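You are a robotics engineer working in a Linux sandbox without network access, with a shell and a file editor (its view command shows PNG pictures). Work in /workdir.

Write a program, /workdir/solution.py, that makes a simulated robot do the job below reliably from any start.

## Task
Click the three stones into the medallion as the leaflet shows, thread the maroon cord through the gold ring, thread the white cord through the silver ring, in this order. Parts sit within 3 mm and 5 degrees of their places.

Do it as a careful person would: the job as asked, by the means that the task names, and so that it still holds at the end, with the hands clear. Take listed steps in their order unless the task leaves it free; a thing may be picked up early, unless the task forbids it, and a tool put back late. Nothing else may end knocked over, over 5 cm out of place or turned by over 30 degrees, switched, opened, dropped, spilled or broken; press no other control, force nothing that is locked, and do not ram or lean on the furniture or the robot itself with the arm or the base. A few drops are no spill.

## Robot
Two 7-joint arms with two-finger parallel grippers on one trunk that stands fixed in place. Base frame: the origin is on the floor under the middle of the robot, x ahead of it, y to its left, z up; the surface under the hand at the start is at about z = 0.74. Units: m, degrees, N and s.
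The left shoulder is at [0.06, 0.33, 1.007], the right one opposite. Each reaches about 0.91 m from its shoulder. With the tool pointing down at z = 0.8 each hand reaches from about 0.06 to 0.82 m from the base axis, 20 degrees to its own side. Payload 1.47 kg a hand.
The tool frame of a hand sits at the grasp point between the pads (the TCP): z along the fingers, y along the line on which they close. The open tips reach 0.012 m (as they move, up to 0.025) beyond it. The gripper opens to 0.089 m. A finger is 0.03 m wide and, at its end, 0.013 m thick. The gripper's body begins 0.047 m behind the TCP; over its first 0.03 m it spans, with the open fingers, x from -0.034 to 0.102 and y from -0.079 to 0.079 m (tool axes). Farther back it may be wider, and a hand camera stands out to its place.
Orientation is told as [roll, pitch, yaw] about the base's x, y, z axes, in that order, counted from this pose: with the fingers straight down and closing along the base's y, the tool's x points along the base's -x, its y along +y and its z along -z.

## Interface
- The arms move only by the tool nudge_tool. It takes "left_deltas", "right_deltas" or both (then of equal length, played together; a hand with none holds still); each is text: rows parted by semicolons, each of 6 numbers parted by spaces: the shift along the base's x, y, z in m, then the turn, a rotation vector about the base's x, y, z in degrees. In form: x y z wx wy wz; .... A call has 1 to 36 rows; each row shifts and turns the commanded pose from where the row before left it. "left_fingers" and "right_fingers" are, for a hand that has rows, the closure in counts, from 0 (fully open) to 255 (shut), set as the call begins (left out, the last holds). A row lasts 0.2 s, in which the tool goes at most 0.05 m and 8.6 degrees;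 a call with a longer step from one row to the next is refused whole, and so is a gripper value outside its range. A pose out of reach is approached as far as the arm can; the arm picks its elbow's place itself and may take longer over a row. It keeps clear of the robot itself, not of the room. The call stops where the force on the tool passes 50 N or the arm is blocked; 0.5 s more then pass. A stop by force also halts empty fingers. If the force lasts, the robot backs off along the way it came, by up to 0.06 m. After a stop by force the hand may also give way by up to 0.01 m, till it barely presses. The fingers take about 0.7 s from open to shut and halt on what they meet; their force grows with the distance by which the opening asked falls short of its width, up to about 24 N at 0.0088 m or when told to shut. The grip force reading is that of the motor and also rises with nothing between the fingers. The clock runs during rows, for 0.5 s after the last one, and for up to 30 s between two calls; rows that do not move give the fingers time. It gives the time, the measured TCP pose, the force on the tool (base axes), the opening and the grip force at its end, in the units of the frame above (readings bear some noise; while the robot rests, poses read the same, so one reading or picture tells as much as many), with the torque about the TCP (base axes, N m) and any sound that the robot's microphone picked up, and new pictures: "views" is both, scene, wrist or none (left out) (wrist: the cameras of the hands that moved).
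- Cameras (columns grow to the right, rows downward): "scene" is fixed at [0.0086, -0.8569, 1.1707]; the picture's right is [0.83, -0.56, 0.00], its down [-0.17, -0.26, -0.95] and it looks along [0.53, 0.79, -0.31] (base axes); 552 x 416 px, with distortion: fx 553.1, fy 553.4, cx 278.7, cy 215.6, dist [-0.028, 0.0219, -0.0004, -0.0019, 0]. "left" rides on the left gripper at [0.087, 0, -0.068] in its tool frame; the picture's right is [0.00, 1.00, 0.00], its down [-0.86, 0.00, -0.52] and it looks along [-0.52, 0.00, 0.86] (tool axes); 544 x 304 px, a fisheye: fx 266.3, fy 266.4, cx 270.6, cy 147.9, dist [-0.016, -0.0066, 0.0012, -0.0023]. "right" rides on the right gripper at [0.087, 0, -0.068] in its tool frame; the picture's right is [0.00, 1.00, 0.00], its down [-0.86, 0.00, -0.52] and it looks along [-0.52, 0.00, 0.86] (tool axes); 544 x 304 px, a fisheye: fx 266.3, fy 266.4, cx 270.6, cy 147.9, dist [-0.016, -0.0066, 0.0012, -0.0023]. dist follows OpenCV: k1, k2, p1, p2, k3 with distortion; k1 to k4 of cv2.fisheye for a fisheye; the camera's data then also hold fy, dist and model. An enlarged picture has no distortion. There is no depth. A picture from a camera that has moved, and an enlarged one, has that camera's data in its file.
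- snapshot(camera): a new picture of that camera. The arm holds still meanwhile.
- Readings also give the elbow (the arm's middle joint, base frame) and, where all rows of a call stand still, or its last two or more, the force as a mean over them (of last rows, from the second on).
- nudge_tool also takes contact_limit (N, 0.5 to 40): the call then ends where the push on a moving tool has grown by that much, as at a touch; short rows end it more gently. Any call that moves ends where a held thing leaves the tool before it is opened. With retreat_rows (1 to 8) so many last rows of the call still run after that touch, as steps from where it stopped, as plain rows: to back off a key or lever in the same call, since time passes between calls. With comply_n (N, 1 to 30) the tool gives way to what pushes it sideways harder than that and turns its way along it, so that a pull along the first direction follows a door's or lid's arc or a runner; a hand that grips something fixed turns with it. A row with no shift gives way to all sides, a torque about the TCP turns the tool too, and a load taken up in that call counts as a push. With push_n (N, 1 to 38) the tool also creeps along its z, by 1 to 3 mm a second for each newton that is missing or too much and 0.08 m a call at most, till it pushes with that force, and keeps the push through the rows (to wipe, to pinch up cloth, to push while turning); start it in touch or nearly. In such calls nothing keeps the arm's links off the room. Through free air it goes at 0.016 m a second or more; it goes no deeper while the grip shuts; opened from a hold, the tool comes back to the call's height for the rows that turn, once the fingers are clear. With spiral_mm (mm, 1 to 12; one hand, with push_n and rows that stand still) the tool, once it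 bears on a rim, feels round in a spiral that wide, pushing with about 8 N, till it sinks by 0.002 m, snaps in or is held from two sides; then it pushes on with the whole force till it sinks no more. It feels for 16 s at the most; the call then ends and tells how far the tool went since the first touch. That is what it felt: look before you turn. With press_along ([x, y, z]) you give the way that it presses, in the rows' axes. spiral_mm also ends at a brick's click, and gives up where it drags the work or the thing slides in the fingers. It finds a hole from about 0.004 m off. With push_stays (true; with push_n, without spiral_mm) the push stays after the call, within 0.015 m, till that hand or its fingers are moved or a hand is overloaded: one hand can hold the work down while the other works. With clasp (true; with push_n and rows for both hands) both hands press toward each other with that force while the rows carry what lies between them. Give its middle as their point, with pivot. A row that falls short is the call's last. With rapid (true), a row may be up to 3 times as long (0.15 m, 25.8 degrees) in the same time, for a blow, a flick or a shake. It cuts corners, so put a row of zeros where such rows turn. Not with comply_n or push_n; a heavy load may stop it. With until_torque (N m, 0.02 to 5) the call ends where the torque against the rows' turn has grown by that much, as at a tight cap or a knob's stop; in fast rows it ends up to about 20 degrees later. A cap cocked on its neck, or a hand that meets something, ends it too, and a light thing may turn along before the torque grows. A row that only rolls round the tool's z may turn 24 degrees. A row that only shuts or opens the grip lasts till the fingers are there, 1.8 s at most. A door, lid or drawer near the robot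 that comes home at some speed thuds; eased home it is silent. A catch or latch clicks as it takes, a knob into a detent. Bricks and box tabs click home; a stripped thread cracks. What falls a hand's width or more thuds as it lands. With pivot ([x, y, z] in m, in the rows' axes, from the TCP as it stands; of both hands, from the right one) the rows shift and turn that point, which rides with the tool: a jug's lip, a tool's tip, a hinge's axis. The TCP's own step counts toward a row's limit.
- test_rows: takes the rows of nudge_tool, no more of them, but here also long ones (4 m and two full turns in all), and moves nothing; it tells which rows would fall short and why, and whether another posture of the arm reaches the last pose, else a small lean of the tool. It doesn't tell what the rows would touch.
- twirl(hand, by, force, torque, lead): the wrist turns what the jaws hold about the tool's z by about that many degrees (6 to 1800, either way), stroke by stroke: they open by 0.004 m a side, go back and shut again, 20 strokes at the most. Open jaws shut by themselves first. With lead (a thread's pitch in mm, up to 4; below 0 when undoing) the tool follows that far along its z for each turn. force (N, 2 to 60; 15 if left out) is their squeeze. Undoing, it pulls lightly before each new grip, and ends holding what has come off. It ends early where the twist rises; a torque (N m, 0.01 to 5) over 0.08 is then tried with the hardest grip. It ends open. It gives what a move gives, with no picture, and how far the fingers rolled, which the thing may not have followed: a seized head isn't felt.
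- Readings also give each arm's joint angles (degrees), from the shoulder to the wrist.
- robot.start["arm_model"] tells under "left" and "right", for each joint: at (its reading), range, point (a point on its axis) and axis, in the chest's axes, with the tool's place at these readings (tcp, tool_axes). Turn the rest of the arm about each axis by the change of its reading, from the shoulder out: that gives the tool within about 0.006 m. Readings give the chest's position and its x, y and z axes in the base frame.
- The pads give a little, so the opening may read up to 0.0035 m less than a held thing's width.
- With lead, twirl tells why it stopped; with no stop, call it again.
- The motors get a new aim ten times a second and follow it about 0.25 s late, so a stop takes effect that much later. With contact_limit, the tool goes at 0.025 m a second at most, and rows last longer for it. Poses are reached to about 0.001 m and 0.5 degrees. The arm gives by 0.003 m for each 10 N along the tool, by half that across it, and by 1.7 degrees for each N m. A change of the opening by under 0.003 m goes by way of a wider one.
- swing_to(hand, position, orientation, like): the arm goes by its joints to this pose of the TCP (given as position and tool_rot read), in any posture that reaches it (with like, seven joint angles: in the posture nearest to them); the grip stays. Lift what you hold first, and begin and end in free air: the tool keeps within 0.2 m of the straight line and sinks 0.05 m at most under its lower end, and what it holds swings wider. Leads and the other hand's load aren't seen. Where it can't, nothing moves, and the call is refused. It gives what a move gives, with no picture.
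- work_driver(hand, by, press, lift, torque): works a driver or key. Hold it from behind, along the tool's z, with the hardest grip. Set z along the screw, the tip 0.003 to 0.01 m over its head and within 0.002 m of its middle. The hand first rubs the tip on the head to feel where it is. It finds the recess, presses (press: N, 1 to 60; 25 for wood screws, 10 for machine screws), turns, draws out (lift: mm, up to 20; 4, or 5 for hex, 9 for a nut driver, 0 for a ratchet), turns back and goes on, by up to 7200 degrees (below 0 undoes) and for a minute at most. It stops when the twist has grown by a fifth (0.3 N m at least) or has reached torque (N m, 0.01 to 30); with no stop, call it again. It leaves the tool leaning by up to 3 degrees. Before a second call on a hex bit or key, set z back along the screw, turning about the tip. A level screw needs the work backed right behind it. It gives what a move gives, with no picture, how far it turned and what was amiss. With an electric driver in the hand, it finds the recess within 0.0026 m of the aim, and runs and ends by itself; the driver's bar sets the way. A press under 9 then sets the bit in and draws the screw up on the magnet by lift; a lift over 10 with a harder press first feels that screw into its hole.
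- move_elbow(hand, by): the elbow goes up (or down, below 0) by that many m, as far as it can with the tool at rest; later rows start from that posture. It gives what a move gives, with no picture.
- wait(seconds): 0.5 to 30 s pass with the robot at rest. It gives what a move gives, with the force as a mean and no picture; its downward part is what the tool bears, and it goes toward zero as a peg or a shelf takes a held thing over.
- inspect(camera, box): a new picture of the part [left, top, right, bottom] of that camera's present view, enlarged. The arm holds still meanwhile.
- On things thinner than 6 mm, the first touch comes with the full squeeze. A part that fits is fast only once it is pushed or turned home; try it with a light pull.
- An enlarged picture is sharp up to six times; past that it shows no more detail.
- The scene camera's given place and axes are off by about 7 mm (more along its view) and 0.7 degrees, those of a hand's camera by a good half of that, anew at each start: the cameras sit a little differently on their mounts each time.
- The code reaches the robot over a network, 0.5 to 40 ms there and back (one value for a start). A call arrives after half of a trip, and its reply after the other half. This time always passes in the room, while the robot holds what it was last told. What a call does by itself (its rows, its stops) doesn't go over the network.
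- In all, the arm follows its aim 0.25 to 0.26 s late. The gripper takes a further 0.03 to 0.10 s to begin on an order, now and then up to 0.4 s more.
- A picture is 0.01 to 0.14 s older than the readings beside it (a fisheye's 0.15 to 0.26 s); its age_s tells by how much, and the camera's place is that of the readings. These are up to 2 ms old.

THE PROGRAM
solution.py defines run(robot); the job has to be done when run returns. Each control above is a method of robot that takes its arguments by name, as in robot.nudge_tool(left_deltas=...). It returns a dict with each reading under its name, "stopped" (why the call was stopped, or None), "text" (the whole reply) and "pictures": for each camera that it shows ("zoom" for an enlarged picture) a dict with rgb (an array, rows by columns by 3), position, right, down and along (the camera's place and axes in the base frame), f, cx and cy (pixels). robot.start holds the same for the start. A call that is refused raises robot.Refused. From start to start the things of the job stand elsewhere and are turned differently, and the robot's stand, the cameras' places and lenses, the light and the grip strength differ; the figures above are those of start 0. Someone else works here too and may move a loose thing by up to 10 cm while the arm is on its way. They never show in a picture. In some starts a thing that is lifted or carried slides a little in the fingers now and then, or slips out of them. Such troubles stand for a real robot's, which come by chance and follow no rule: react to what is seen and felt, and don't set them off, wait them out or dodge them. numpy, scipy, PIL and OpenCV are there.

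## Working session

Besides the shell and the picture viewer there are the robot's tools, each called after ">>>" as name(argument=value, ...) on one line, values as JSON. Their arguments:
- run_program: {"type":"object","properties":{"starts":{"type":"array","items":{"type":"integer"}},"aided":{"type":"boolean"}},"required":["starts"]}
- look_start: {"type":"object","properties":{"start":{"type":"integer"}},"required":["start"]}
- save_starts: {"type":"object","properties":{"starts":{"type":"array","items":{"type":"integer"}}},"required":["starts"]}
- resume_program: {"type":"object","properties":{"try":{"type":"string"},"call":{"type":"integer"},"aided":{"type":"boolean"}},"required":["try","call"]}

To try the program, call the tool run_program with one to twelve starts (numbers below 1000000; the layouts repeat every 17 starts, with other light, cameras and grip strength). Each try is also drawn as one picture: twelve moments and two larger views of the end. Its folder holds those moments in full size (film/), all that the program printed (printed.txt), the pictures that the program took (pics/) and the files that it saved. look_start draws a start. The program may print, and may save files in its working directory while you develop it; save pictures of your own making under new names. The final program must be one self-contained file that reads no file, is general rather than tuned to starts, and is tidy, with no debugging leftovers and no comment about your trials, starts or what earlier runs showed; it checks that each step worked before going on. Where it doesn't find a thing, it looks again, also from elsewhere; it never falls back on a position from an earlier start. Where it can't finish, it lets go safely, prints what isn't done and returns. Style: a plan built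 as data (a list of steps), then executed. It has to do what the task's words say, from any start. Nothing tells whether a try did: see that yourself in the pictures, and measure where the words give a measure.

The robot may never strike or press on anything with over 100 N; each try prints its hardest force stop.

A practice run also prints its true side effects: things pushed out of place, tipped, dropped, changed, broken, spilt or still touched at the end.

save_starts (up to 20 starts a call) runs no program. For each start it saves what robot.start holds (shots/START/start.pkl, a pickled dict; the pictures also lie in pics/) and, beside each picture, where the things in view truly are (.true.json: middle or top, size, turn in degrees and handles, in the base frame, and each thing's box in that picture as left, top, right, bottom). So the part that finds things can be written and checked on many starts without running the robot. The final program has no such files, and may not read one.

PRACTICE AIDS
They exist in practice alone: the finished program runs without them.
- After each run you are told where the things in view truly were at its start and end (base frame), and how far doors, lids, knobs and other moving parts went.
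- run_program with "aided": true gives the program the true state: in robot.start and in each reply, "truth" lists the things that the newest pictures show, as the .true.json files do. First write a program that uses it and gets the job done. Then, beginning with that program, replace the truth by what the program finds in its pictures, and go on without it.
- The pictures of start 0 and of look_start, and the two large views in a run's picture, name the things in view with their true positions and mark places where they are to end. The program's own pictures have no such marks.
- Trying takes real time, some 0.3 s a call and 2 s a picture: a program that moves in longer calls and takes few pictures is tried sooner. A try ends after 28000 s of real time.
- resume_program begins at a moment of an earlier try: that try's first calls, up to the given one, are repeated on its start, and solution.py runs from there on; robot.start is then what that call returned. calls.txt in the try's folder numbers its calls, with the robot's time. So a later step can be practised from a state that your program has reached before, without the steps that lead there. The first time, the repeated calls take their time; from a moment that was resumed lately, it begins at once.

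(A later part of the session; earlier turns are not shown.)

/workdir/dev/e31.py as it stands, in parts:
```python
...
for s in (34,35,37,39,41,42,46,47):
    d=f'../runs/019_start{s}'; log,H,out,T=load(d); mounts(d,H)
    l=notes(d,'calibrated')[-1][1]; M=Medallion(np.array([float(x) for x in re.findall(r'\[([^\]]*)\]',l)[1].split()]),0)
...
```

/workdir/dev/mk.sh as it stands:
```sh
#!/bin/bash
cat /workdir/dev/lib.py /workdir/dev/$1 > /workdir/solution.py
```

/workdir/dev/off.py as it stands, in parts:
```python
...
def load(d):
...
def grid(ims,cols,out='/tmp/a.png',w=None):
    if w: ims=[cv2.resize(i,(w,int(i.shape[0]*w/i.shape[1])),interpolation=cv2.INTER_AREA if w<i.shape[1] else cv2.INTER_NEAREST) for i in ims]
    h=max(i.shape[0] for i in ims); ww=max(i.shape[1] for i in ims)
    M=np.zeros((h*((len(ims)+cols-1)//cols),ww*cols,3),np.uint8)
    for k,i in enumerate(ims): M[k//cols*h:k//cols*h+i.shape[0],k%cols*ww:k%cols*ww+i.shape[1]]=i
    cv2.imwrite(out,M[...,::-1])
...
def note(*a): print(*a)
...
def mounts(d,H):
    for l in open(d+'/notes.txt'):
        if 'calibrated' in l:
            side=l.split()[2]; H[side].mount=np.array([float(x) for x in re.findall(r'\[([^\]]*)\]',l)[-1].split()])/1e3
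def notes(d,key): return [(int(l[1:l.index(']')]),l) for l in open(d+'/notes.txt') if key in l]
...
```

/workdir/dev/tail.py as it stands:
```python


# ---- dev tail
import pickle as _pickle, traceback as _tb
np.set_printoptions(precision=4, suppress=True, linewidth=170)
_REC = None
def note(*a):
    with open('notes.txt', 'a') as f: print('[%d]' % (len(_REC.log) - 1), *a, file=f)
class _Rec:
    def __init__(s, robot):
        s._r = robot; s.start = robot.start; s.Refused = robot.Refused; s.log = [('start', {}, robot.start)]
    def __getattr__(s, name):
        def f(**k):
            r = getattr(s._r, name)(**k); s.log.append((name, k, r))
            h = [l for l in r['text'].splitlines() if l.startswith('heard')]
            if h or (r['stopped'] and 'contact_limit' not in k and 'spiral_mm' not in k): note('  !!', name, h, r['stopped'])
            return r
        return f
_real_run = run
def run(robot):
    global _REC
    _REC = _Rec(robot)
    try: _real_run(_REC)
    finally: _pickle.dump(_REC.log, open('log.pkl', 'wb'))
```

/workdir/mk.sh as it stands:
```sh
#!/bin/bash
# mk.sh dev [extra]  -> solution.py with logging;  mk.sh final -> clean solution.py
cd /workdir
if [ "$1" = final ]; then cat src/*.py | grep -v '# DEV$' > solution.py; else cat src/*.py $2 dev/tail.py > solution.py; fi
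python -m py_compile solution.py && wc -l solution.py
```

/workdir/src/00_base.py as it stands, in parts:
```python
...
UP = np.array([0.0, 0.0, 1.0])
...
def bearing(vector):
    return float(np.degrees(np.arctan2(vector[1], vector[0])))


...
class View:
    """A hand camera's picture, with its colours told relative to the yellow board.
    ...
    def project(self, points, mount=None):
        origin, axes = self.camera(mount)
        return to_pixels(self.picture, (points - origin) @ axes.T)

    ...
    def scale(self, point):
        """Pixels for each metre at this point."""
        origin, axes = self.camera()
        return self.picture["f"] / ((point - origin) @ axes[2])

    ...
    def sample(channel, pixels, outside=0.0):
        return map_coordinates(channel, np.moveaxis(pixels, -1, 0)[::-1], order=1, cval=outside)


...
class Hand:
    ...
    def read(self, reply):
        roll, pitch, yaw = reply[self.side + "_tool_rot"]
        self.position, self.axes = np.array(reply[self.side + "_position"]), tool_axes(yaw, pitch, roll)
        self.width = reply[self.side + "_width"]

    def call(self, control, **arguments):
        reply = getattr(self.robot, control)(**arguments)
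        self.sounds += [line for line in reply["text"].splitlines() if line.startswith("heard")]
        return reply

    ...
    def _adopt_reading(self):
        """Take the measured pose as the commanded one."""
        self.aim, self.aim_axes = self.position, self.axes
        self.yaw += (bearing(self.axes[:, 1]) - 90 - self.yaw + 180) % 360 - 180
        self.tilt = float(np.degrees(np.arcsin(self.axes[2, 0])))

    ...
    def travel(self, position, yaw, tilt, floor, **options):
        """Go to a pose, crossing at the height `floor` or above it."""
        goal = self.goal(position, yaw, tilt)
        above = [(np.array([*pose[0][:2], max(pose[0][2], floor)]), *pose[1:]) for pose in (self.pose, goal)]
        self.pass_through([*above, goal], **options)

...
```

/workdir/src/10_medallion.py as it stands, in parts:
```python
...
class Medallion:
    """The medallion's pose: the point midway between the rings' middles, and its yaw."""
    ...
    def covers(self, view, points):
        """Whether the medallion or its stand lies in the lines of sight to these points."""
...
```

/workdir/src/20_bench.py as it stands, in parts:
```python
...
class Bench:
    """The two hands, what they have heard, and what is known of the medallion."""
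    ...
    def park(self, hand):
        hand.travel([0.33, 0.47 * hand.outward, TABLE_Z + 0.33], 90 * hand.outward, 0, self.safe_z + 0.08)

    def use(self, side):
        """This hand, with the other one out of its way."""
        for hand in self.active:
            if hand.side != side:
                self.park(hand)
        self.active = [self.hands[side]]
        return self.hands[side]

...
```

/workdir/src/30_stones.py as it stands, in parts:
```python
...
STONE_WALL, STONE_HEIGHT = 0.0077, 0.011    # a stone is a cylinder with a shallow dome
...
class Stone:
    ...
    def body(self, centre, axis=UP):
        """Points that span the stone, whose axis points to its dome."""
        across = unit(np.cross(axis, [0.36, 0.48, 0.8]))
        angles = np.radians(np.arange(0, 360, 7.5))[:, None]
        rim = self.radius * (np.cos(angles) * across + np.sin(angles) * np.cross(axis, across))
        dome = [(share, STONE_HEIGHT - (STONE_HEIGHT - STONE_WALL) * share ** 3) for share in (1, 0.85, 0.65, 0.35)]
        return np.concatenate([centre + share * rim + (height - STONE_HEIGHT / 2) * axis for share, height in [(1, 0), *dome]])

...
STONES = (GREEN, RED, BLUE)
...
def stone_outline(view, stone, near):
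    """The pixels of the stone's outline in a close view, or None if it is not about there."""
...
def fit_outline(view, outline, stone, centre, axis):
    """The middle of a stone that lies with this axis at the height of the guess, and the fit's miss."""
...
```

```bash
cd /workdir && python - <<'EOF'
import pickle,numpy as np
log=pickle.load(open('runs/021_start58/log.pkl','rb'))
def show(i):
    n,k,r=log[i]
    s='left' if 'left_deltas' in k else 'right'
    rows=k.get(s+'_deltas','')
    print(i,n,k.get('camera',''),s,len(rows.split(';')),r.get(s+'_position'),r.get(s+'_tool_rot'),r.get(s+'_joint angles'),r['stopped'], r['text'][:300] if n=='test_rows' else '')
for i in list(range(33,40))+list(range(209,227)): show(i)
print(log[225][2]['text'][:900])
EOF
sed -n 1,200p runs/021_start58/calls.txt | sed -n 34,42p | cut -c1-200
```

```text
33 inspect right right 1 None None None None 
34 nudge_tool  right 24 [0.2747, 0.072, 0.916] [0.0, -16.4, -49.7] [175.3, -43.1, -89.9, 113.8, -53.3, 87.4, -26.8] None 
35 inspect right right 1 None None None None 
36 nudge_tool  right 36 [0.2766, 0.0709, 0.9168] [0.5, -16.4, -53.4] [175.4, -43.8, -89.8, 113.3, -53.4, 88.3, -23.5] None 
37 nudge_tool  right 36 [0.2931, 0.0245, 0.9922] [-0.3, 7.2, 107.5] [175.1, -85.2, -56.6, 110.9, -71.5, 126.1, -175.1] None 
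38 nudge_tool  right 15 [0.2924, 0.0237, 0.9922] [0.0, 7.3, 108.0] [175.3, -85.4, -56.5, 110.8, -71.3, 126.3, -175.4] None 
39 snapshot right right 1 None None None None 
209 inspect left right 1 None None None None 
210 nudge_tool  left 31 [0.398, 0.3886, 1.031] [0.0, -4.6, 144.7] [109.2, -47.6, -74.9, 105.4, 134.9, -94.9, -174.6] None 
211 test_rows  right 2 None None None None right hand would fall short: row 1, 2 (row 1: joint 6, 7 at its end (1 is at the shoulder); short by 0.115 m and 15.0 degrees; another posture of the arm reaches the last pose)
212 test_rows  right 2 None None None None right hand would fall short: row 1, 2 (row 1: joint 6, 7 at its end (1 is at the shoulder); short by 0.115 m and 15.0 degrees; another posture of the arm reaches the last pose)
213 nudge_tool  right 8 [0.3845, -0.326, 1.0511] [0.1, 7.5, -126.3] [110.9, -58.4, -58.0, 113.5, 131.8, -94.4, -175.5] None 
214 test_rows  left 2 None None None None every row is in reach
215 nudge_tool  left 10 [0.5053, 0.1771, 0.9668] [0.1, 17.6, 135.0] [139.4, -49.4, -86.8, 100.4, 126.0, -68.7, -164.6] None 
216 inspect left right 1 None None None None 
217 nudge_tool  left 6 [0.5538, 0.1755, 0.8775] [0.0, -0.6, 130.0] [165.6, -69.5, -98.9, 70.7, 112.2, -89.4, -175.6] None 
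218 nudge_tool  left 6 [0.5536, 0.1748, 0.8018] [0.0, -0.6, 130.1] [164.4, -75.3, -102.1, 75.8, 107.4, -82.9, -172.5] None 
219 nudge_tool  left 7 [0.5523, 0.1767, 0.7838] [0.0, -0.6, 130.1] [163.8, -76.6, -102.9, 77.3, 106.2, -81.3, -171.7] None 
220 nudge_tool  left 2 [0.5531, 0.1772, 0.7839] [0.0, -0.5, 130.1] [163.8, -76.6, -102.9, 77.0, 106.2, -81.4, -171.9] None 
221 nudge_tool  left 2 [0.5527, 0.1758, 0.7838] [0.0, -0.5, 130.1] [164.0, -76.6, -102.9, 77.0, 106.2, -81.4, -171.8] None 
222 nudge_tool  left 4 [0.5527, 0.1758, 0.7837] [0.0, -0.5, 130.1] [164.0, -76.6, -102.9, 77.0, 106.2, -81.4, -171.8] None 
223 nudge_tool  left 4 [0.5527, 0.1758, 0.7837] [0.0, -0.5, 130.1] [164.0, -76.6, -102.9, 77.0, 106.2, -81.4, -171.8] None 
224 nudge_tool  left 4 [0.5527, 0.1758, 0.7837] [0.0, -0.5, 130.1] [164.0, -76.6, -102.9, 77.0, 106.2, -81.4, -171.8] None 
225 nudge_tool  left 16 [0.5369, 0.1016, 0.8752] [0.2, -0.3, 134.3] [175.8, -75.9, -91.5, 65.8, 103.8, -94.7, -163.8] None 
226 nudge_tool  left 10 [0.5371, 0.1043, 0.8556] [-0.3, -0.2, 134.8] [174.5, -76.0, -94.1, 68.7, 104.3, -91.7, -162.3] None 
time_s: 403.0
left_position: [0.5369, 0.1016, 0.8752]
left_tool_rot: [0.2, -0.3, 134.3]
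left_wrist_force: [0.4, 0.5, 0.9]
left_torque: [0.0, 0.0, 0.0]
left_width: 0.0193
left_gripper_force: 28.1
left_joint angles: [175.8, -75.9, -91.5, 65.8, 103.8, -94.7, -163.8]
left_elbow: [0.3469, 0.2982, 1.0765]
left hand out of reach, approached as far as the arm can: row 9 (row 9: joint 1, 6 at its end (1 is at the shoulder); short by 0.007 m and 0.0 degrees)
right_position: [0.3842, -0.3263, 1.0506]
right_tool_rot: [0.1, 7.5, -126.3]
right_wrist_force: [0.6, 0.2, 0.0]
right_torque: [0.02, 0.02, -0.01]
right_width: 0.0283
right_gripper_force: 0.1
right_joint angles: [110.8, -58.5, -58.0, 113.6, 131.7, -94.3, -175.5]
right_elbow: [0.1852, -0.5342, 1.1828]
left joints allow a turn about the tool's z of: [10.0, -330.0]
chest position: [0.0001, 0.0001, 1.007]
chest axes: [[1.0, 0.0, 0.0], [0.0, 1.0, 0.
34 61.5 s nudge_tool
35 61.5 s inspect
36 62.5 s nudge_tool
37 68.6 s nudge_tool
38 69.5 s nudge_tool
39 69.5 s snapshot
40 72.0 s nudge_tool
41 72.0 s inspect
42 73.1 s nudge_tool
```

```bash
cd /workdir && cat > dev/joints.py <<'EOF'
import pickle,sys,numpy as np
log=pickle.load(open(sys.argv[1]+'/log.pkl','rb'))
for i in range(int(sys.argv[2]),min(len(log),int(sys.argv[3]))):
    n,k,r=log[i]
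    if n not in('nudge_tool','swing_to','move_elbow'): continue
    s=k.get('hand') or ('left' if 'left_deltas' in k else 'right')
    rows=len(k.get(s+'_deltas','').split(';'))
    if rows<8 and n=='nudge_tool' and 'out of reach' not in r['text']: continue
    print(i,s[0],rows,np.round(r[s+'_position'],2),np.round(r[s+'_tool_rot'][1:]),np.round(r[s+'_joint angles']).astype(int),np.round(r[s+'_elbow'],2),'SHORT' if 'out of reach' in r['text'] else '')
EOF
python dev/joints.py runs/021_start58 0 38; echo; python dev/joints.py runs/021_start58 58 130; python - <<'EOF'
import pickle
log=pickle.load(open('/workdir/runs/021_start58/log.pkl','rb'))
print([l for l in log[34][2]['text'].splitlines() if 'reach' in l or 'allow' in l]); print(log[34][2].keys())
EOF
```

```text
1 l 16 [0.33 0.47 1.07] [ 0. 90.] [ 23 -44 -34 129 -22  89 -93] [-0.09  0.42  1.25] 
2 r 8 [ 0.43 -0.01  1.09] [ 18. -10.] [  78   23  -59   77   29  106 -147] [ 0.13 -0.2   1.27] 
6 r 9 [0.45 0.01 0.93] [-15. -10.] [ 120   22  -79  120   13   47 -135] [ 0.04 -0.2   1.28] 
8 r 18 [ 0.45 -0.07  0.9 ] [ 30. -90.] [ 122   11  -99  135   55   48 -105] [ 0.08 -0.26  1.3 ] 
10 r 8 [0.45 0.02 1.03] [  0. -90.] [108  31 -84  96  32  82 -70] [ 0.06 -0.16  1.25] 
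12 r 18 [0.45 0.01 0.93] [ -15. -180.] [ 92  51 -82  92  53  98   6] [ 0.1  -0.09  1.19] 
14 r 10 [0.37 0.01 0.9 ] [ 30. 180.] [ 97  -6 -41 140 -51  37  95] [ 0.09 -0.32  1.3 ] 
16 r 18 [ 0.33 -0.47  1.07] [  0. -90.] [ 79 -85 -39 123 -52 127 -53] [ 0.04 -0.62  1.08] 
17 l 16 [0.44 0.   0.94] [-15.  10.] [  55    2  -10  123  -16   48 -115] [0.11 0.28 1.3 ] 
19 l 18 [0.44 0.09 0.9 ] [30. 90.] [ 41  -4 -18 137  42  42 -98] [0.09 0.32 1.3 ] 
21 l 8 [0.44 0.   1.04] [ 0. 90.] [ 46   5  -6 100   1  76 -50] [0.12 0.28 1.3 ] 
23 l 18 [0.45 0.01 0.94] [ -15. -180.] [ 51  19 -18  97  14  78  29] [0.16 0.23 1.27] 
25 l 10 [0.37 0.01 0.9 ] [  30. -180.] [ 61  -8  -7 143 -46  35  90] [0.07 0.33 1.31] 
29 l 17 [0.33 0.47 1.07] [ 0. 90.] [ 70 -78 -42 124 -48 118 -59] [-0.    0.6   1.11] 
30 r 18 [0.26 0.07 0.91] [-17. -25.] [169 -36 -86 123 -53  78 -48] [ 0.24 -0.31  1.25] 
32 r 16 [0.27 0.07 0.92] [-16. -50.] [175 -42 -90 115 -53  86 -27] [ 0.26 -0.29  1.22] SHORT
34 r 24 [0.27 0.07 0.92] [-16. -50.] [175 -43 -90 114 -53  87 -27] [ 0.26 -0.29  1.22] SHORT
36 r 36 [0.28 0.07 0.92] [-16. -53.] [175 -44 -90 113 -53  88 -24] [ 0.26 -0.3   1.22] SHORT
37 r 36 [0.29 0.02 0.99] [  7. 108.] [ 175  -85  -57  111  -72  126 -175] [ 0.35 -0.31  1.06] SHORT

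59 r 11 [ 0.5  -0.17  0.97] [  18. -135.] [111 -70 -70 128 -68  76  19] [ 0.2  -0.56  1.12] 
61 r 12 [0.3  0.08 0.87] [ -15. -120.] [ 98  25 -44 107  16  71 -13] [ 0.07 -0.17  1.26] 
67 r 36 [ 0.52 -0.14  0.88] [  65. -134.] [ 128  -42 -123  154  -28  -44  -34] [ 0.23 -0.48  1.2 ] 
69 r 10 [ 0.52 -0.14  0.78] [  65. -134.] [ 138  -61 -138  147  -31  -51  -46] [ 0.29 -0.49  1.11] 
72 r 15 [0.31 0.01 1.03] [ 18. 180.] [  64    9    1   96  162  -67 -110] [ 0.1  -0.24  1.29] 
74 r 17 [ 0.32 -0.32  1.06] [   6. -120.] [ 105  -59  -49  124  139  -95 -176] [ 0.16 -0.55  1.19] SHORT
75 l 16 [ 0.41 -0.01  0.94] [-17.  25.] [152 -42 -85 116 -60  80 -67] [0.26 0.37 1.23] 
77 l 16 [ 0.45 -0.03  0.95] [-16.  95.] [175 -61 -90  85 -62 109  -5] [0.32 0.3  1.15] SHORT
79 l 17 [0.48 0.01 0.94] [ -18. -175.] [161 -58 -95  86 -42  95  70] [0.31 0.36 1.16] 
81 l 16 [0.45 0.04 0.94] [-17. -95.] [126 -41 -84 123 -33  55 142] [0.21 0.45 1.23] 
83 l 30 [0.33 0.47 1.07] [-0. 90.] [ 98 -98 -30 121 -57 144 -38] [0.13 0.62 1.01] 
84 r 13 [ 0.32 -0.17  1.03] [  18. -180.] [  94  -23  -37  126  148  -67 -111] [ 0.1  -0.41  1.29] 
86 r 17 [ 0.33 -0.35  1.05] [   7. -126.] [  99  -61  -49  124  137  -95 -175] [ 0.14 -0.56  1.18] SHORT
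87 l 18 [0.32 0.18 1.02] [  18. -180.] [ 95 -66 -36 147 -49  90  76] [0.11 0.58 1.17] 
89 l 17 [0.33 0.47 1.07] [-0. 90.] [ 98 -97 -30 120 -57 143 -39] [0.12 0.62 1.02] 
90 r 20 [ 0.33 -0.35  1.05] [   7. -125.] [ 100  -61  -49  124  137  -95 -175] [ 0.14 -0.56  1.18] SHORT
92 r 12 [ 0.43 -0.22  0.99] [  -4. -116.] [ 142  -55  -80  103  126  -94 -175] [ 0.28 -0.43  1.18] SHORT
94 r 14 [ 0.51 -0.17  0.94] [ -12. -155.] [ 175  -56 -120   61  138  -95 -160] [ 0.32 -0.31  1.15] SHORT
96 r 20 [ 0.54 -0.16  0.92] [-17.  95.] [ 158  -52 -115   75  148  -71  -57] [ 0.31 -0.38  1.17] 
98 r 31 [ 0.39 -0.38  1.04] [  -5. -143.] [ 109  -46  -74  106  136  -95 -175] [ 0.17 -0.5   1.22] SHORT
100 l 12 [0.5  0.18 0.97] [ 18. 135.] [122 -94 -60 126 -82 100  23] [0.25 0.56 1.01] 
102 l 17 [ 0.53 -0.13  0.88] [-0. 50.] [ 61  44 -26  71  19  68 -95] [0.19 0.13 1.18] 
109 l 36 [0.52 0.12 0.79] [ 65. 135.] [  58   27  -41  144  146   60 -155] [0.18 0.2  1.25] 
111 l 10 [0.52 0.12 0.78] [ 65. 135.] [  58   29  -40  144  147   61 -155] [0.18 0.2  1.25] 
114 l 14 [0.31 0.01 1.02] [  18. -180.] [ 154   65 -121  129   46   78   16] [-0.14  0.18  1.16] 
116 l 18 [0.45 0.04 0.94] [-17. -95.] [ 111   49 -100  119   66   83   75] [0.03 0.11 1.21] 
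118 l 16 [0.48 0.01 0.94] [ -17. -175.] [ 82  46 -73  86  48  98  12] [0.14 0.11 1.2 ] 
120 l 16 [ 0.45 -0.03  0.94] [-17. 105.] [ 90  42 -64  84  25  88 -50] [0.11 0.12 1.21] 
122 l 16 [ 0.42 -0.01  0.94] [-17.  25.] [ 120    7  -72  121  -12   53 -100] [0.08 0.26 1.3 ] 
124 l 15 [0.33 0.47 1.07] [ 0. 90.] [ 59 -67 -44 126 -42 109 -68] [-0.04  0.57  1.15] 
125 r 10 [ 0.32 -0.17  1.02] [ 18. 180.] [  92  -23  -36  126  149  -66 -112] [ 0.1  -0.4   1.29] 
127 r 17 [ 0.33 -0.35  1.05] [   7. -126.] [  98  -61  -49  124  137  -94 -176] [ 0.14 -0.56  1.18] SHORT
128 l 14 [0.5  0.1  0.91] [-17.  25.] [134 -38 -90 122 -61  66 -82] [0.22 0.42 1.24] 
['right hand out of reach, approached as far as the arm can: row 2 (row 2: joint 1 at its end (1 is at the shoulder); short by 0.002 m and 6.0 degrees)', "right joints allow a turn about the tool's z of: [200.0, -150.0]"]
dict_keys(['stopped', 'text', 'time_s', 'left_position', 'left_tool_rot', 'left_wrist_force', 'left_torque', 'left_width', 'left_gripper_force', 'left_joint angles', 'left_elbow', 'right_position', 'right_tool_rot', 'right_wrist_force', 'right_torque', 'right_width', 'right_gripper_force', 'right_joint angles', 'right_elbow', 'right hand out of reach, approached as far as the arm can', "right joints allow a turn about the tool's z of", 'chest position', 'chest axes', 'truth', 'pictures'])
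```

```bash
cd /workdir && python - <<'EOF'
import pickle,glob,numpy as np
for d in sorted(glob.glob('runs/016_*')+glob.glob('runs/017_*')+glob.glob('runs/019_*')+glob.glob('runs/020_*')):
    log=pickle.load(open(d+'/log.pkl','rb'))
    sh=[i for i,(n,k,r) in enumerate(log) if 'out of reach' in r.get('text','')]
    J=np.array([r[s+'_joint angles'] for n,k,r in log if n=='nudge_tool' for s in('left','right')])
    print(d,sh,J.min(0).round().astype(int),J.max(0).round().astype(int))
EOF
python dev/joints.py runs/020_start54 85 175
```

```text
runs/016_start36 [] [  34  -89  -92   78  -60   28 -144] [150  29  -1 168  37 132 146]
runs/016_start38 [] [  25  -99 -117   79  -76   35 -137] [170  29   0 158  42 146  97]
runs/016_start39 [] [  26  -96  -99   78  -72   26 -153] [154  30   4 160  35 142 101]
runs/016_start40 [] [  11  -80 -158   79  -49   28 -153] [160  38   8 161  44 121 129]
runs/016_start41 [] [   5  -99 -117   78  -84   30 -157] [173  50  14 152  55 147  97]
runs/016_start43 [] [   3  -91 -109   78  -57   26 -137] [160  34  16 155  42 134  94]
runs/016_start45 [] [  33 -106  -86   79  -79   30 -142] [144  28   7 158  45 166 175]
runs/016_start46 [] [   7  -80 -158   78  -67   30 -166] [162  38  13 165  42 121  92]
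runs/017_start36 [262] [  34 -102 -160   78  -86   28 -144] [175  40  -1 157  38 152 148]
runs/017_start43 [] [   3  -97 -109   27  -90   26 -170] [160  65  16 155  42 140  93]
runs/019_start34 [44, 69, 93] [   3  -72  -64   25  -45   27 -158] [ 82  60  24 171  42 112 141]
runs/019_start35 [] [   6  -75 -159   60  -56   30 -158] [163  81  19 173  61 116 145]
runs/019_start37 [] [   5  -89  -73   77  -53   28 -153] [124  28  31 149  43 132 143]
runs/019_start39 [] [  26  -92 -158   78  -64   27 -154] [171  60   5 160  67 135 137]
runs/019_start41 [] [   5  -96 -159   74  -76   30 -156] [173  57  15 157  68 141 133]
runs/019_start42 [57, 62] [  39  -91 -114   76  -84   36 -150] [175  50   1 156  63 135 162]
runs/019_start46 [] [   7  -81 -121   40  -75   30 -164] [162  52  13 165  48 121 131]
runs/019_start47 [] [   6  -86 -159   73  -65   26 -156] [155  62  14 155  70 128 129]
runs/020_start48 [186, 188, 194, 196] [  22  -96 -110   79  -90   30 -142] [175  30  34 158  34 136  97]
runs/020_start49 [] [  34  -85 -123   77  -52   33 -148] [175  65 -15 143  62 126  92]
runs/020_start50 [] [   4  -86 -159   77  -82   28 -156] [150  47  22 172  42 128  99]
runs/020_start52 [] [ -87  -97 -102   36  -89   25 -155] [169  58 121 174  43 135  76]
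runs/020_start54 [165] [  33 -100 -159   78  -83   28 -153] [175  51   6 153  51 149 144]
runs/020_start55 [130, 178, 180, 217] [  34  -99 -127   50  -89   33 -157] [176  30 -12 157  38 148 129]
88 r 12 [0.42 0.01 0.85] [   0. -179.] [ 91  21 -50 121  22  47  26] [ 0.1  -0.19  1.27] 
91 r 19 [ 0.33 -0.47  1.07] [ -0. -90.] [ 73 -80 -42 124 -49 121 -57] [ 0.01 -0.61  1.1 ] 
92 l 16 [0.47 0.24 1.04] [22. 10.] [ 130  -71  -67   91  -46  121 -111] [0.27 0.51 1.13] 
94 l 18 [0.38 0.3  0.85] [ 0. 90.] [ 85 -73 -74 150 -68  83 -33] [0.08 0.61 1.1 ] 
97 l 8 [0.38 0.3  0.78] [ 0. 90.] [ 87 -74 -88 153 -80  76 -30] [0.1  0.61 1.09] 
101 l 17 [0.38 0.3  1.13] [ 0. 90.] [ 92 -58 -42 114 -38 111 -38] [0.1  0.56 1.2 ] 
102 l 15 [0.44 0.16 1.05] [ 8. 46.] [121 -61 -62 110 -45  99 -70] [0.23 0.52 1.17] 
107 l 15 [0.44 0.09 1.05] [ 8. 46.] [132 -56 -68 106 -44  95 -65] [0.25 0.47 1.18] 
112 l 13 [0.44 0.09 0.99] [ 8. 46.] [130 -60 -72 114 -49  89 -64] [0.26 0.48 1.17] 
117 l 11 [0.44 0.09 0.93] [-10.  46.] [134 -52 -78 122 -60  85 -57] [0.25 0.46 1.2 ] 
118 l 9 [0.43 0.08 0.89] [-15.  46.] [139 -50 -83 125 -65  82 -51] [0.26 0.44 1.2 ] 
119 l 8 [0.42 0.07 0.87] [-20.  46.] [146 -47 -88 127 -68  81 -45] [0.27 0.41 1.21] 
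124 l 13 [ 0.39 -0.04  0.95] [-32.  91.] [ 99  44 -63  83  13  95 -54] [0.07 0.11 1.2 ] 
126 l 13 [0.41 0.01 0.96] [-17. 150.] [ 99  37 -77  96  33  94 -13] [0.08 0.14 1.23] 
128 l 9 [0.34 0.05 0.95] [ 18. 151.] [ 162   51 -121  147   51   55  -21] [-0.13  0.22  1.21] 
130 l 14 [0.33 0.47 1.07] [ 0. 90.] [ 122   37 -159  130   13   85 -132] [0.   0.2  1.27] 
131 r 16 [ 0.48 -0.23  1.04] [ 22. -10.] [ 134  -72  -66   88  -49  123 -110] [ 0.28 -0.5   1.12] 
133 r 18 [ 0.38 -0.29  0.85] [ -0. -90.] [ 89 -78 -74 150 -70  88 -30] [ 0.11 -0.61  1.08] 
136 r 9 [ 0.38 -0.29  0.78] [ -0. -90.] [ 90 -79 -88 152 -82  82 -28] [ 0.11 -0.62  1.06] 
140 r 17 [ 0.38 -0.29  1.13] [ -0. -90.] [ 98 -61 -42 113 -40 114 -35] [ 0.13 -0.56  1.18] 
141 r 15 [ 0.44 -0.15  1.05] [  8. -43.] [127 -64 -62 108 -48 103 -69] [ 0.25 -0.5   1.16] 
148 r 16 [ 0.44 -0.07  1.05] [  8. -43.] [138 -60 -68 103 -48  99 -64] [ 0.27 -0.46  1.17] 
153 r 13 [ 0.44 -0.08  0.99] [  8. -43.] [136 -64 -72 111 -52  93 -64] [ 0.28 -0.47  1.15] 
158 r 11 [ 0.44 -0.08  0.93] [-10. -44.] [138 -58 -77 120 -64  90 -56] [ 0.27 -0.46  1.17] 
159 r 9 [ 0.43 -0.07  0.89] [-15. -43.] [142 -56 -82 123 -69  87 -51] [ 0.28 -0.44  1.18] 
160 r 8 [ 0.42 -0.06  0.87] [-20. -44.] [148 -54 -86 125 -72  87 -45] [ 0.29 -0.41  1.18] 
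163 r 20 [ 0.41 -0.    0.96] [ -17. -148.] [ 164  -42 -102   94  -31   93   35] [ 0.27 -0.34  1.22] 
165 r 13 [0.41 0.01 0.96] [ -22. -125.] [175 -64 -87  82 -54 116  27] [ 0.32 -0.3   1.14] SHORT
167 r 18 [ 0.38 -0.    0.96] [-17. -28.] [159 -71 -68 118 -77 111 -52] [ 0.33 -0.38  1.12] 
169 r 9 [ 0.45 -0.04  0.95] [ 18. -28.] [151 -89 -66 101 -66 108 -72] [ 0.34 -0.43  1.03] 
171 r 18 [0.42 0.04 1.01] [ -10. -120.] [173 -61 -81  84 -58 110  23] [ 0.32 -0.31  1.16] 
173 r 16 [ 0.33 -0.47  1.07] [ -0. -90.] [ 104 -100  -26  119  -57  149  -35] [ 0.15 -0.61  1.  ] 
```

```bash
cd /workdir/dev && cat > e32.py <<'EOF'
from off import *
import sys,time
for s in (49,56,57,58):
    d=f'../runs/021_start{s}'; log,H,out,T=load(d); mounts(d,H)
    l=notes(d,'calibrated')[-1][1]; M=Medallion(np.array([float(x) for x in re.findall(r'\[([^\]]*)\]',l)[1].split()]),0)
    for i,l in notes(d,'TRUE')[:9]:
        stone={x.name:x for x in STONES}[l.split()[2]]
        V=[View(p,H[c]) for j,n,c,p in out if j<=i][-4:]
        t={t['name']:t for n,kk,r in log[i-8:i+1] for t in r.get('truth',[])}[stone.name+' stone']
        near=np.array(t['centre'])
        if near[2]>0.77 or t['tilt']==90: continue
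        O=[(v,stone_outline(v,stone,near)) for v in V if not M.covers(v,stone.body(near)).any()]; O=[o for o in O if o[1] is not None]
        res=[]
        for ax in(UP,-UP):
            g=np.array([*near[:2],M.board_z+0.0055])
            C,m=zip(*(fit_outline(v,o,stone,g,ax) for v,o in O)); C=np.array(C)
            res.append('%.2f spread %.2f err %s'%(np.mean(m)*1e3,np.linalg.norm(C-C.mean(0),axis=1).mean()*1e3,((C.mean(0)-near)*1e3).round(1)[:2]))
        print(s,i,V[0].hand.side,stone.name,t['tilt'],len(O),' | '.join(res))
EOF
python e32.py
```

```text
49 36 left green 0 4 0.14 spread 0.61 err [0.1 0.5] | 0.14 spread 1.79 err [0.3 0.3]
49 110 right green 0 4 0.11 spread 0.32 err [-0.2 -1.9] | 0.11 spread 2.26 err [ 0.1 -1.6]
49 149 right green 0 4 0.14 spread 1.25 err [-0.5 -0.5] | 0.14 spread 1.73 err [ 1.3 -1.3]
49 188 right green 180 4 0.13 spread 1.29 err [-0.3 -1.7] | 0.13 spread 1.01 err [-0.  -1.5]
49 270 right green 0 4 0.12 spread 0.12 err [-0.2 -1.6] | 0.12 spread 2.22 err [ 0.1 -1.4]
49 309 right green 180 4 0.12 spread 1.29 err [-0.2 -1.8] | 0.12 spread 0.98 err [ 0.1 -1.6]
56 36 left green 0 4 0.10 spread 0.36 err [0.2 1.2] | 0.10 spread 2.06 err [0.5 1.1]
56 104 left green 0 4 0.11 spread 0.24 err [0.2 0.6] | 0.11 spread 2.15 err [0.3 0.4]
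56 140 left green 180 4 0.35 spread 1.19 err [-0.3  0.9] | 0.35 spread 1.34 err [1.1 0.8]
56 198 left green 0 4 0.12 spread 0.23 err [0.7 1.7] | 0.12 spread 0.98 err [0.6 0.6]
56 235 left green 180 4 0.12 spread 0.96 err [-0.4  0.5] | 0.11 spread 0.72 err [1.3 1.2]
56 277 left green 180 4 0.12 spread 0.52 err [-0.9  0.8] | 0.12 spread 0.58 err [0.7 1.8]
57 36 left green 0 4 0.12 spread 1.09 err [ 0.6 -0.5] | 0.12 spread 3.27 err [ 0.9 -0.6]
57 107 right green 180 4 0.11 spread 1.37 err [0.  0.9] | 0.11 spread 0.88 err [0.3 1.2]
57 226 left green 180 4 0.11 spread 0.44 err [0.4 0. ] | 0.11 spread 1.98 err [ 0.7 -0.1]
57 322 left green 0 4 0.13 spread 0.94 err [1.9 1.2] | 0.14 spread 1.07 err [2.2 1.6]
57 367 left red 0 3 0.89 spread 0.68 err [ 0.6 -0.4] | 0.89 spread 1.75 err [1.  0.2]
58 57 right green 0 4 0.13 spread 0.57 err [-0.8  0.8] | 0.13 spread 1.83 err [0.6 1.1]
58 135 left green 0 4 0.11 spread 0.39 err [ 1.2 -0.6] | 0.11 spread 2.36 err [ 1.4 -0.8]
```

```bash
cd /workdir/dev && cat > e33.py <<'EOF'
from off import *
ims=[]
cases=[('021_start49',110),('021_start49',188),('021_start56',104),('021_start56',235),('021_start57',322),('021_start57',226),('021_start57',367),('021_start58',57)]
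for r,i in cases:
    d=f'../runs/{r}'; log,H,out,T=load(d); mounts(d,H)
    l=dict(notes(d,'TRUE'))[i]; stone={x.name:x for x in STONES}[l.split()[2]]
    V=[View(p,H[c]) for j,n,c,p in out if j<=i][-4:]
    t={t['name']:t for n,kk,r in log[i-8:i+1] for t in r.get('truth',[])}[stone.name+' stone']
    for v in V:
        c=v.project(np.array(t['centre'])); im=cv2.resize(cv2.getRectSubPix(v.rgb,(150,150),tuple(c)),(160,160)); cv2.putText(im,str(t['tilt']),(2,12),0,0.45,(255,255,255)); ims.append(im)
for s,k in[(34,2),(35,1),(42,1),(35,2)]:
    d=f'../runs/019_start{s}'; log,H,out,T=load(d); mounts(d,H)
    i,l=notes(d,'dropped')[k]; stone=STONES[k]
    V=[View(p,H[c]) for j,n,c,p in out if j<=i][-4:]
    t={t['name']:t for n,kk,r in log[i-8:i+1] for t in r.get('truth',[])}[stone.name+' stone']
    for v in V:
        c=v.project(np.array(t['centre'])); im=cv2.resize(cv2.getRectSubPix(v.rgb,(70,70),tuple(c)),(160,160)); cv2.putText(im,str(t['tilt']),(2,12),0,0.45,(255,255,255)); ims.append(im)
grid(ims,8)
EOF
python e33.py
```

```text
(no output)
```

View /tmp/a.png

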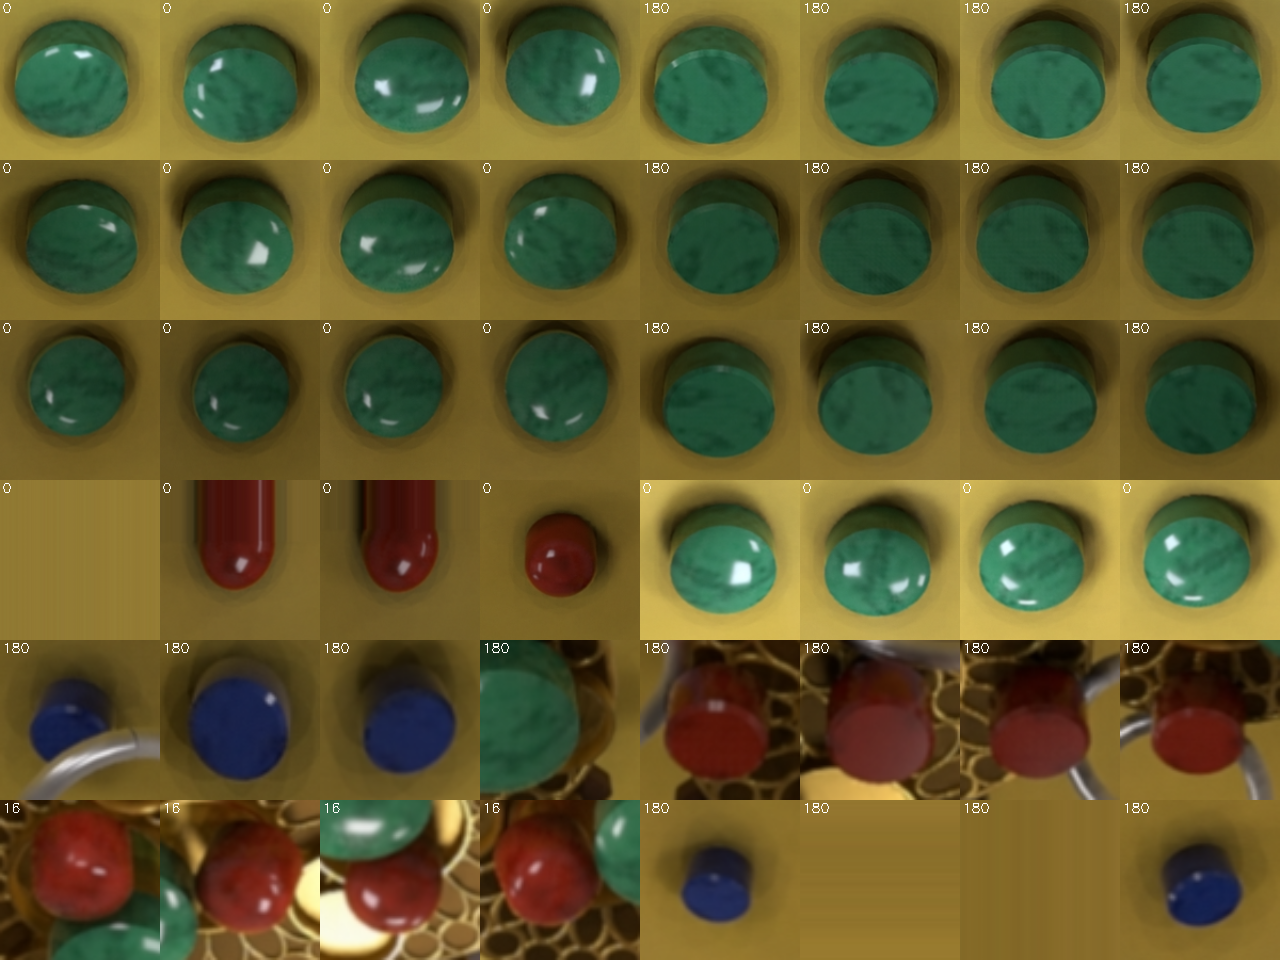

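```bash
cd /workdir/dev && cat > e34.py <<'EOF'
from off import *
def glint(view, stone, centre):
    across = np.mgrid[-1:1.01:0.05, -1:1.01:0.05].reshape(2, -1)
    across = across[:, np.hypot(*across) < 0.7] * stone.radius
    face = centre + np.c_[across.T, np.full(across.shape[1], STONE_WALL - STONE_HEIGHT / 2)]
    white = view.sample(view.rgb.min(axis=2).astype(np.float32), view.project(face))
    return np.log((white.max() + 15) / (np.median(white) + 15))
def row(V,stone,near,M):
    O=[(v,stone_outline(v,stone,near)) for v in V]; O=[o for o in O if o[1] is not None]
    g=np.array([*near[:2],M.board_z+0.0055])
    F=[(v,*fit_outline(v,o,stone,g,UP)) for v,o in O]
    return [round(glint(v,stone,c),2) for v,c,m in F if m<0.0006]
import glob
for d in sorted(glob.glob('../runs/021_*')+glob.glob('../runs/019_*')+glob.glob('../runs/016_*')+glob.glob('../runs/020_*')):
    log,H,out,T=load(d); mounts(d,H)
    l=notes(d,'calibrated')[-1][1]; M=Medallion(np.array([float(x) for x in re.findall(r'\[([^\]]*)\]',l)[1].split()]),0)
    R={}
    for j,n,c,p in out:
        if n!='inspect' or j<27: continue
        v=None
        for t in log[j][2].get('truth',[]):
            if t['name'].endswith('stone') and t['centre'][2]<0.76 and t['tilt'] in(0,180):
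                stone={x.name:x for x in STONES}[t['name'].split()[0]]; near=np.array(t['centre'])
                v=v or View(p,H[c]); px=v.project(near)
                if v.scale(near)>2500 and (px>50).all() and (px<490).all() and not M.covers(v,stone.body(near)).any():
                    R.setdefault((stone.name,t['tilt']),[]).extend(row([v],stone,near,M))
    print(d[8:],' '.join('%s%d n%d %s'%(k[0][0],k[1],len(x),np.percentile(x,[0,50,100]).round(1)) for k,x in R.items() if x))
EOF
python e34.py
cat > x_swing.py <<'EOF'

def _j(h, tag):
    r = _REC.log[-1][2]
    note(tag, h.side, 't %.1f' % r['time_s'], np.round(r[h.side + '_position'], 3), r[h.side + '_tool_rot'], np.round(r[h.side + '_joint angles']).astype(int), 'SHORT' if 'out of reach' in r['text'] else '')
def swing(h, p, yaw):
    inward = -bearing(np.array(p) - [0.06, 0.33 * h.outward, 0]) * h.outward
    like = [inward, 0, 0, 110, 0, 75, yaw * h.outward - 180 + inward]
    try:
        r = h.call("swing_to", hand=h.side, position=list(p), orientation=[0, 0, yaw], like=like)
    except Exception as e:
        note('refused', e); return
    h.read(r); h.yaw = yaw; h._adopt_reading(); _j(h, 'swing'); note(r['text'].splitlines()[-3:][0][:100], r['stopped'])
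def test(bench):
    bench.medallion = Medallion(np.array([0.42, -0.045, 0.8205]), 0)
    for side in ('right', 'left'):
        h = bench.use(side); o = h.outward
        for spot in ([0.24, -0.12 * o, 0.76], [0.24, 0.2 * o, 0.76], [0.42, -0.05 * o, 0.79]):
            swing(h, [0.38, 0.05 * o, 1.05], 130 * o)
            for yaw in (265, 185, 105, 25, 265):
                try: bench.face(h, np.array(spot), 0.24, yaw * o, -17); _j(h, ' face')
                except Exception as e: note('exc', e)
        swing(h, [0.38, 0.05 * o, 1.05], 130 * o)
        for p, yaw, tilt in (([0.52, 0.1 * o, 0.9], 100, 0), ([0.52, 0.1 * o, 0.9], 100, 30), ([0.52, 0.1 * o, 0.9], 100, 65), ([0.52, 0.1 * o, 0.81], 100, 65), ([0.4, 0.0, 1.0], 180, 18)):
            h.travel(p, yaw * o, tilt, 0.9); _j(h, ' tilt')
        bench.park(h); _j(h, 'park')
PLAN = [("t", 1, test)]
def _real_run2(robot):
    test(Bench(robot))
run = _real_run2
EOF
cd .. && ./mk.sh dev dev/x_swing.py
```

```text
016_start36 g0 n3 [1.  1.2 1.2] r0 n2 [1.6 1.7 1.8] b0 n2 [1.4 1.5 1.6]
016_start38 g0 n4 [1.  1.3 1.5] r0 n2 [1.6 1.8 1.9] b0 n2 [1.4 1.5 1.5]
016_start39 g0 n2 [1.4 1.4 1.5] r0 n2 [1.7 1.9 2. ] b0 n2 [1.3 1.4 1.6]
016_start40 g0 n2 [1.3 1.3 1.4] r0 n4 [1.6 1.7 1.9] b0 n2 [1.5 1.5 1.6]
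016_start41 g0 n2 [1.2 1.2 1.2] r0 n4 [1.6 1.8 2. ] b0 n2 [1.4 1.5 1.5]
016_start43 g0 n2 [1.2 1.3 1.4] r0 n2 [1.6 1.7 1.9] b0 n2 [1.5 1.6 1.6]
016_start45 g0 n2 [1.2 1.4 1.5] r0 n2 [1.6 1.8 1.9]
016_start46 g0 n2 [1.4 1.4 1.5] b0 n2 [1.3 1.4 1.5] r0 n2 [1.5 1.6 1.7]
019_start34 g0 n2 [1.3 1.3 1.3] r0 n2 [1.7 1.8 1.9] b0 n2 [1.5 1.5 1.5] b180 n2 [0.1 0.1 0.1]
019_start35 g0 n2 [0.8 1.  1.2] r0 n2 [1.6 1.7 1.9] b0 n2 [1.4 1.5 1.5]
019_start37 g0 n2 [1.3 1.4 1.5] r0 n2 [1.6 1.7 1.8] b0 n2 [1.5 1.6 1.6]
019_start39 g0 n2 [1.4 1.4 1.5] r0 n2 [1.5 1.6 1.6] b0 n2 [1.3 1.4 1.6]
019_start41 g0 n4 [1.2 1.3 1.5] r0 n2 [1.7 1.7 1.7] b0 n2 [1.5 1.5 1.5]
019_start42 g0 n2 [1.3 1.4 1.5] r0 n2 [1.6 1.6 1.7] b0 n2 [1.5 1.5 1.5]
019_start46 g0 n2 [1.4 1.4 1.5] r0 n3 [1.6 1.7 1.7] b0 n2 [1.5 1.6 1.7]
019_start47 g0 n2 [1.4 1.4 1.4] r0 n2 [1.6 1.6 1.6] b0 n3 [1.5 1.5 1.6]
020_start48 g0 n3 [1.3 1.4 1.5] r0 n2 [1.6 1.7 1.9] b0 n2 [1.5 1.5 1.5]
020_start49 g0 n2 [1.3 1.4 1.4] b0 n1 [1.5 1.5 1.5] r0 n4 [1.5 1.5 1.5]
020_start50 g0 n2 [0.7 0.9 1.2] r0 n2 [1.3 1.4 1.5]
020_start52 g0 n2 [1.  1.1 1.3] b0 n2 [1.4 1.5 1.5] r0 n2 [1.6 1.8 1.9]
020_start54 g0 n2 [1.4 1.4 1.5] r0 n2 [1.6 1.7 1.8] b0 n2 [1.5 1.6 1.6]
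020_start55 g0 n2 [1.4 1.4 1.5] r0 n2 [1.7 1.8 2. ] b0 n2 [1.4 1.5 1.5]
021_start49 g0 n42 [0.2 1.3 1.4] r0 n30 [1.4 1.5 1.6] b0 n13 [1.3 1.3 1.4] g180 n8 [0.1 0.1 0.1]
021_start56 g0 n42 [0.5 1.2 1.5] r0 n2 [1.5 1.6 1.6] g180 n11 [0.1 0.1 0.7]
021_start57 g0 n12 [1.1 1.3 1.5] r0 n46 [1.4 1.6 1.8] g180 n8 [0.1 0.1 0.1]
021_start58 g0 n14 [0.4 1.2 1.2] r0 n5 [1.4 1.4 1.5]
1336 solution.py
```

>>> run_program(starts=[55], aided=true)

```text
start 55: the program ran to its end; ended at 214 s after 58 calls; force stops 0; side effects: none; picture: runs/022_start55/film.png
truly, at the start (base frame, m): green stone middle [0.278, -0.168, 0.757], turned -105.0 degrees; red stone middle [0.341, -0.024, 0.757], turned -39.0 degrees; blue stone middle [0.309, 0.179, 0.757], turned 36.0 degrees; maroon cord middle [0.394, 0.194, 0.753]; gold ring top [0.395, -0.006, 0.821], turned 0.0 degrees; white cord middle [0.394, -0.282, 0.753]; silver ring top [0.395, -0.084, 0.821], turned -180.0 degrees; gold medallion middle [0.395, -0.045, 0.821], turned -90.0 degrees; yellow work board middle [0.385, -0.045, 0.778], turned -90.0 degrees; blue rope middle [0.598, 0.125, 0.747]; blue rope brass end middle [0.598, 0.238, 0.748], turned -1.0 degrees; yellow rope middle [0.598, -0.215, 0.747]; red rope brass end middle [0.628, 0.158, 0.748], turned -1.0 degrees; red rope brass end middle [0.628, -0.248, 0.748], turned 178.0 degrees; yellow rope brass end middle [0.598, -0.057, 0.748], turned -1.0 degrees; blue rope brass end middle [0.598, 0.012, 0.748], turned 178.0 degrees
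truly, at the end (base frame, m): green stone middle [0.278, -0.168, 0.757], turned -105.0 degrees; red stone middle [0.341, -0.024, 0.757], turned -39.0 degrees; blue stone middle [0.309, 0.179, 0.757], turned 36.0 degrees; maroon cord middle [0.394, 0.194, 0.753]; gold ring top [0.395, -0.006, 0.821], turned 0.0 degrees; white cord middle [0.394, -0.282, 0.753]; silver ring top [0.395, -0.084, 0.821], turned -180.0 degrees; blue napkin middle [0.332, -0.667, 0.754]; red tea towel middle [0.542, -0.654, 0.756]; yellow rope brass end middle [0.598, -0.373, 0.748], turned 178.0 degrees
```

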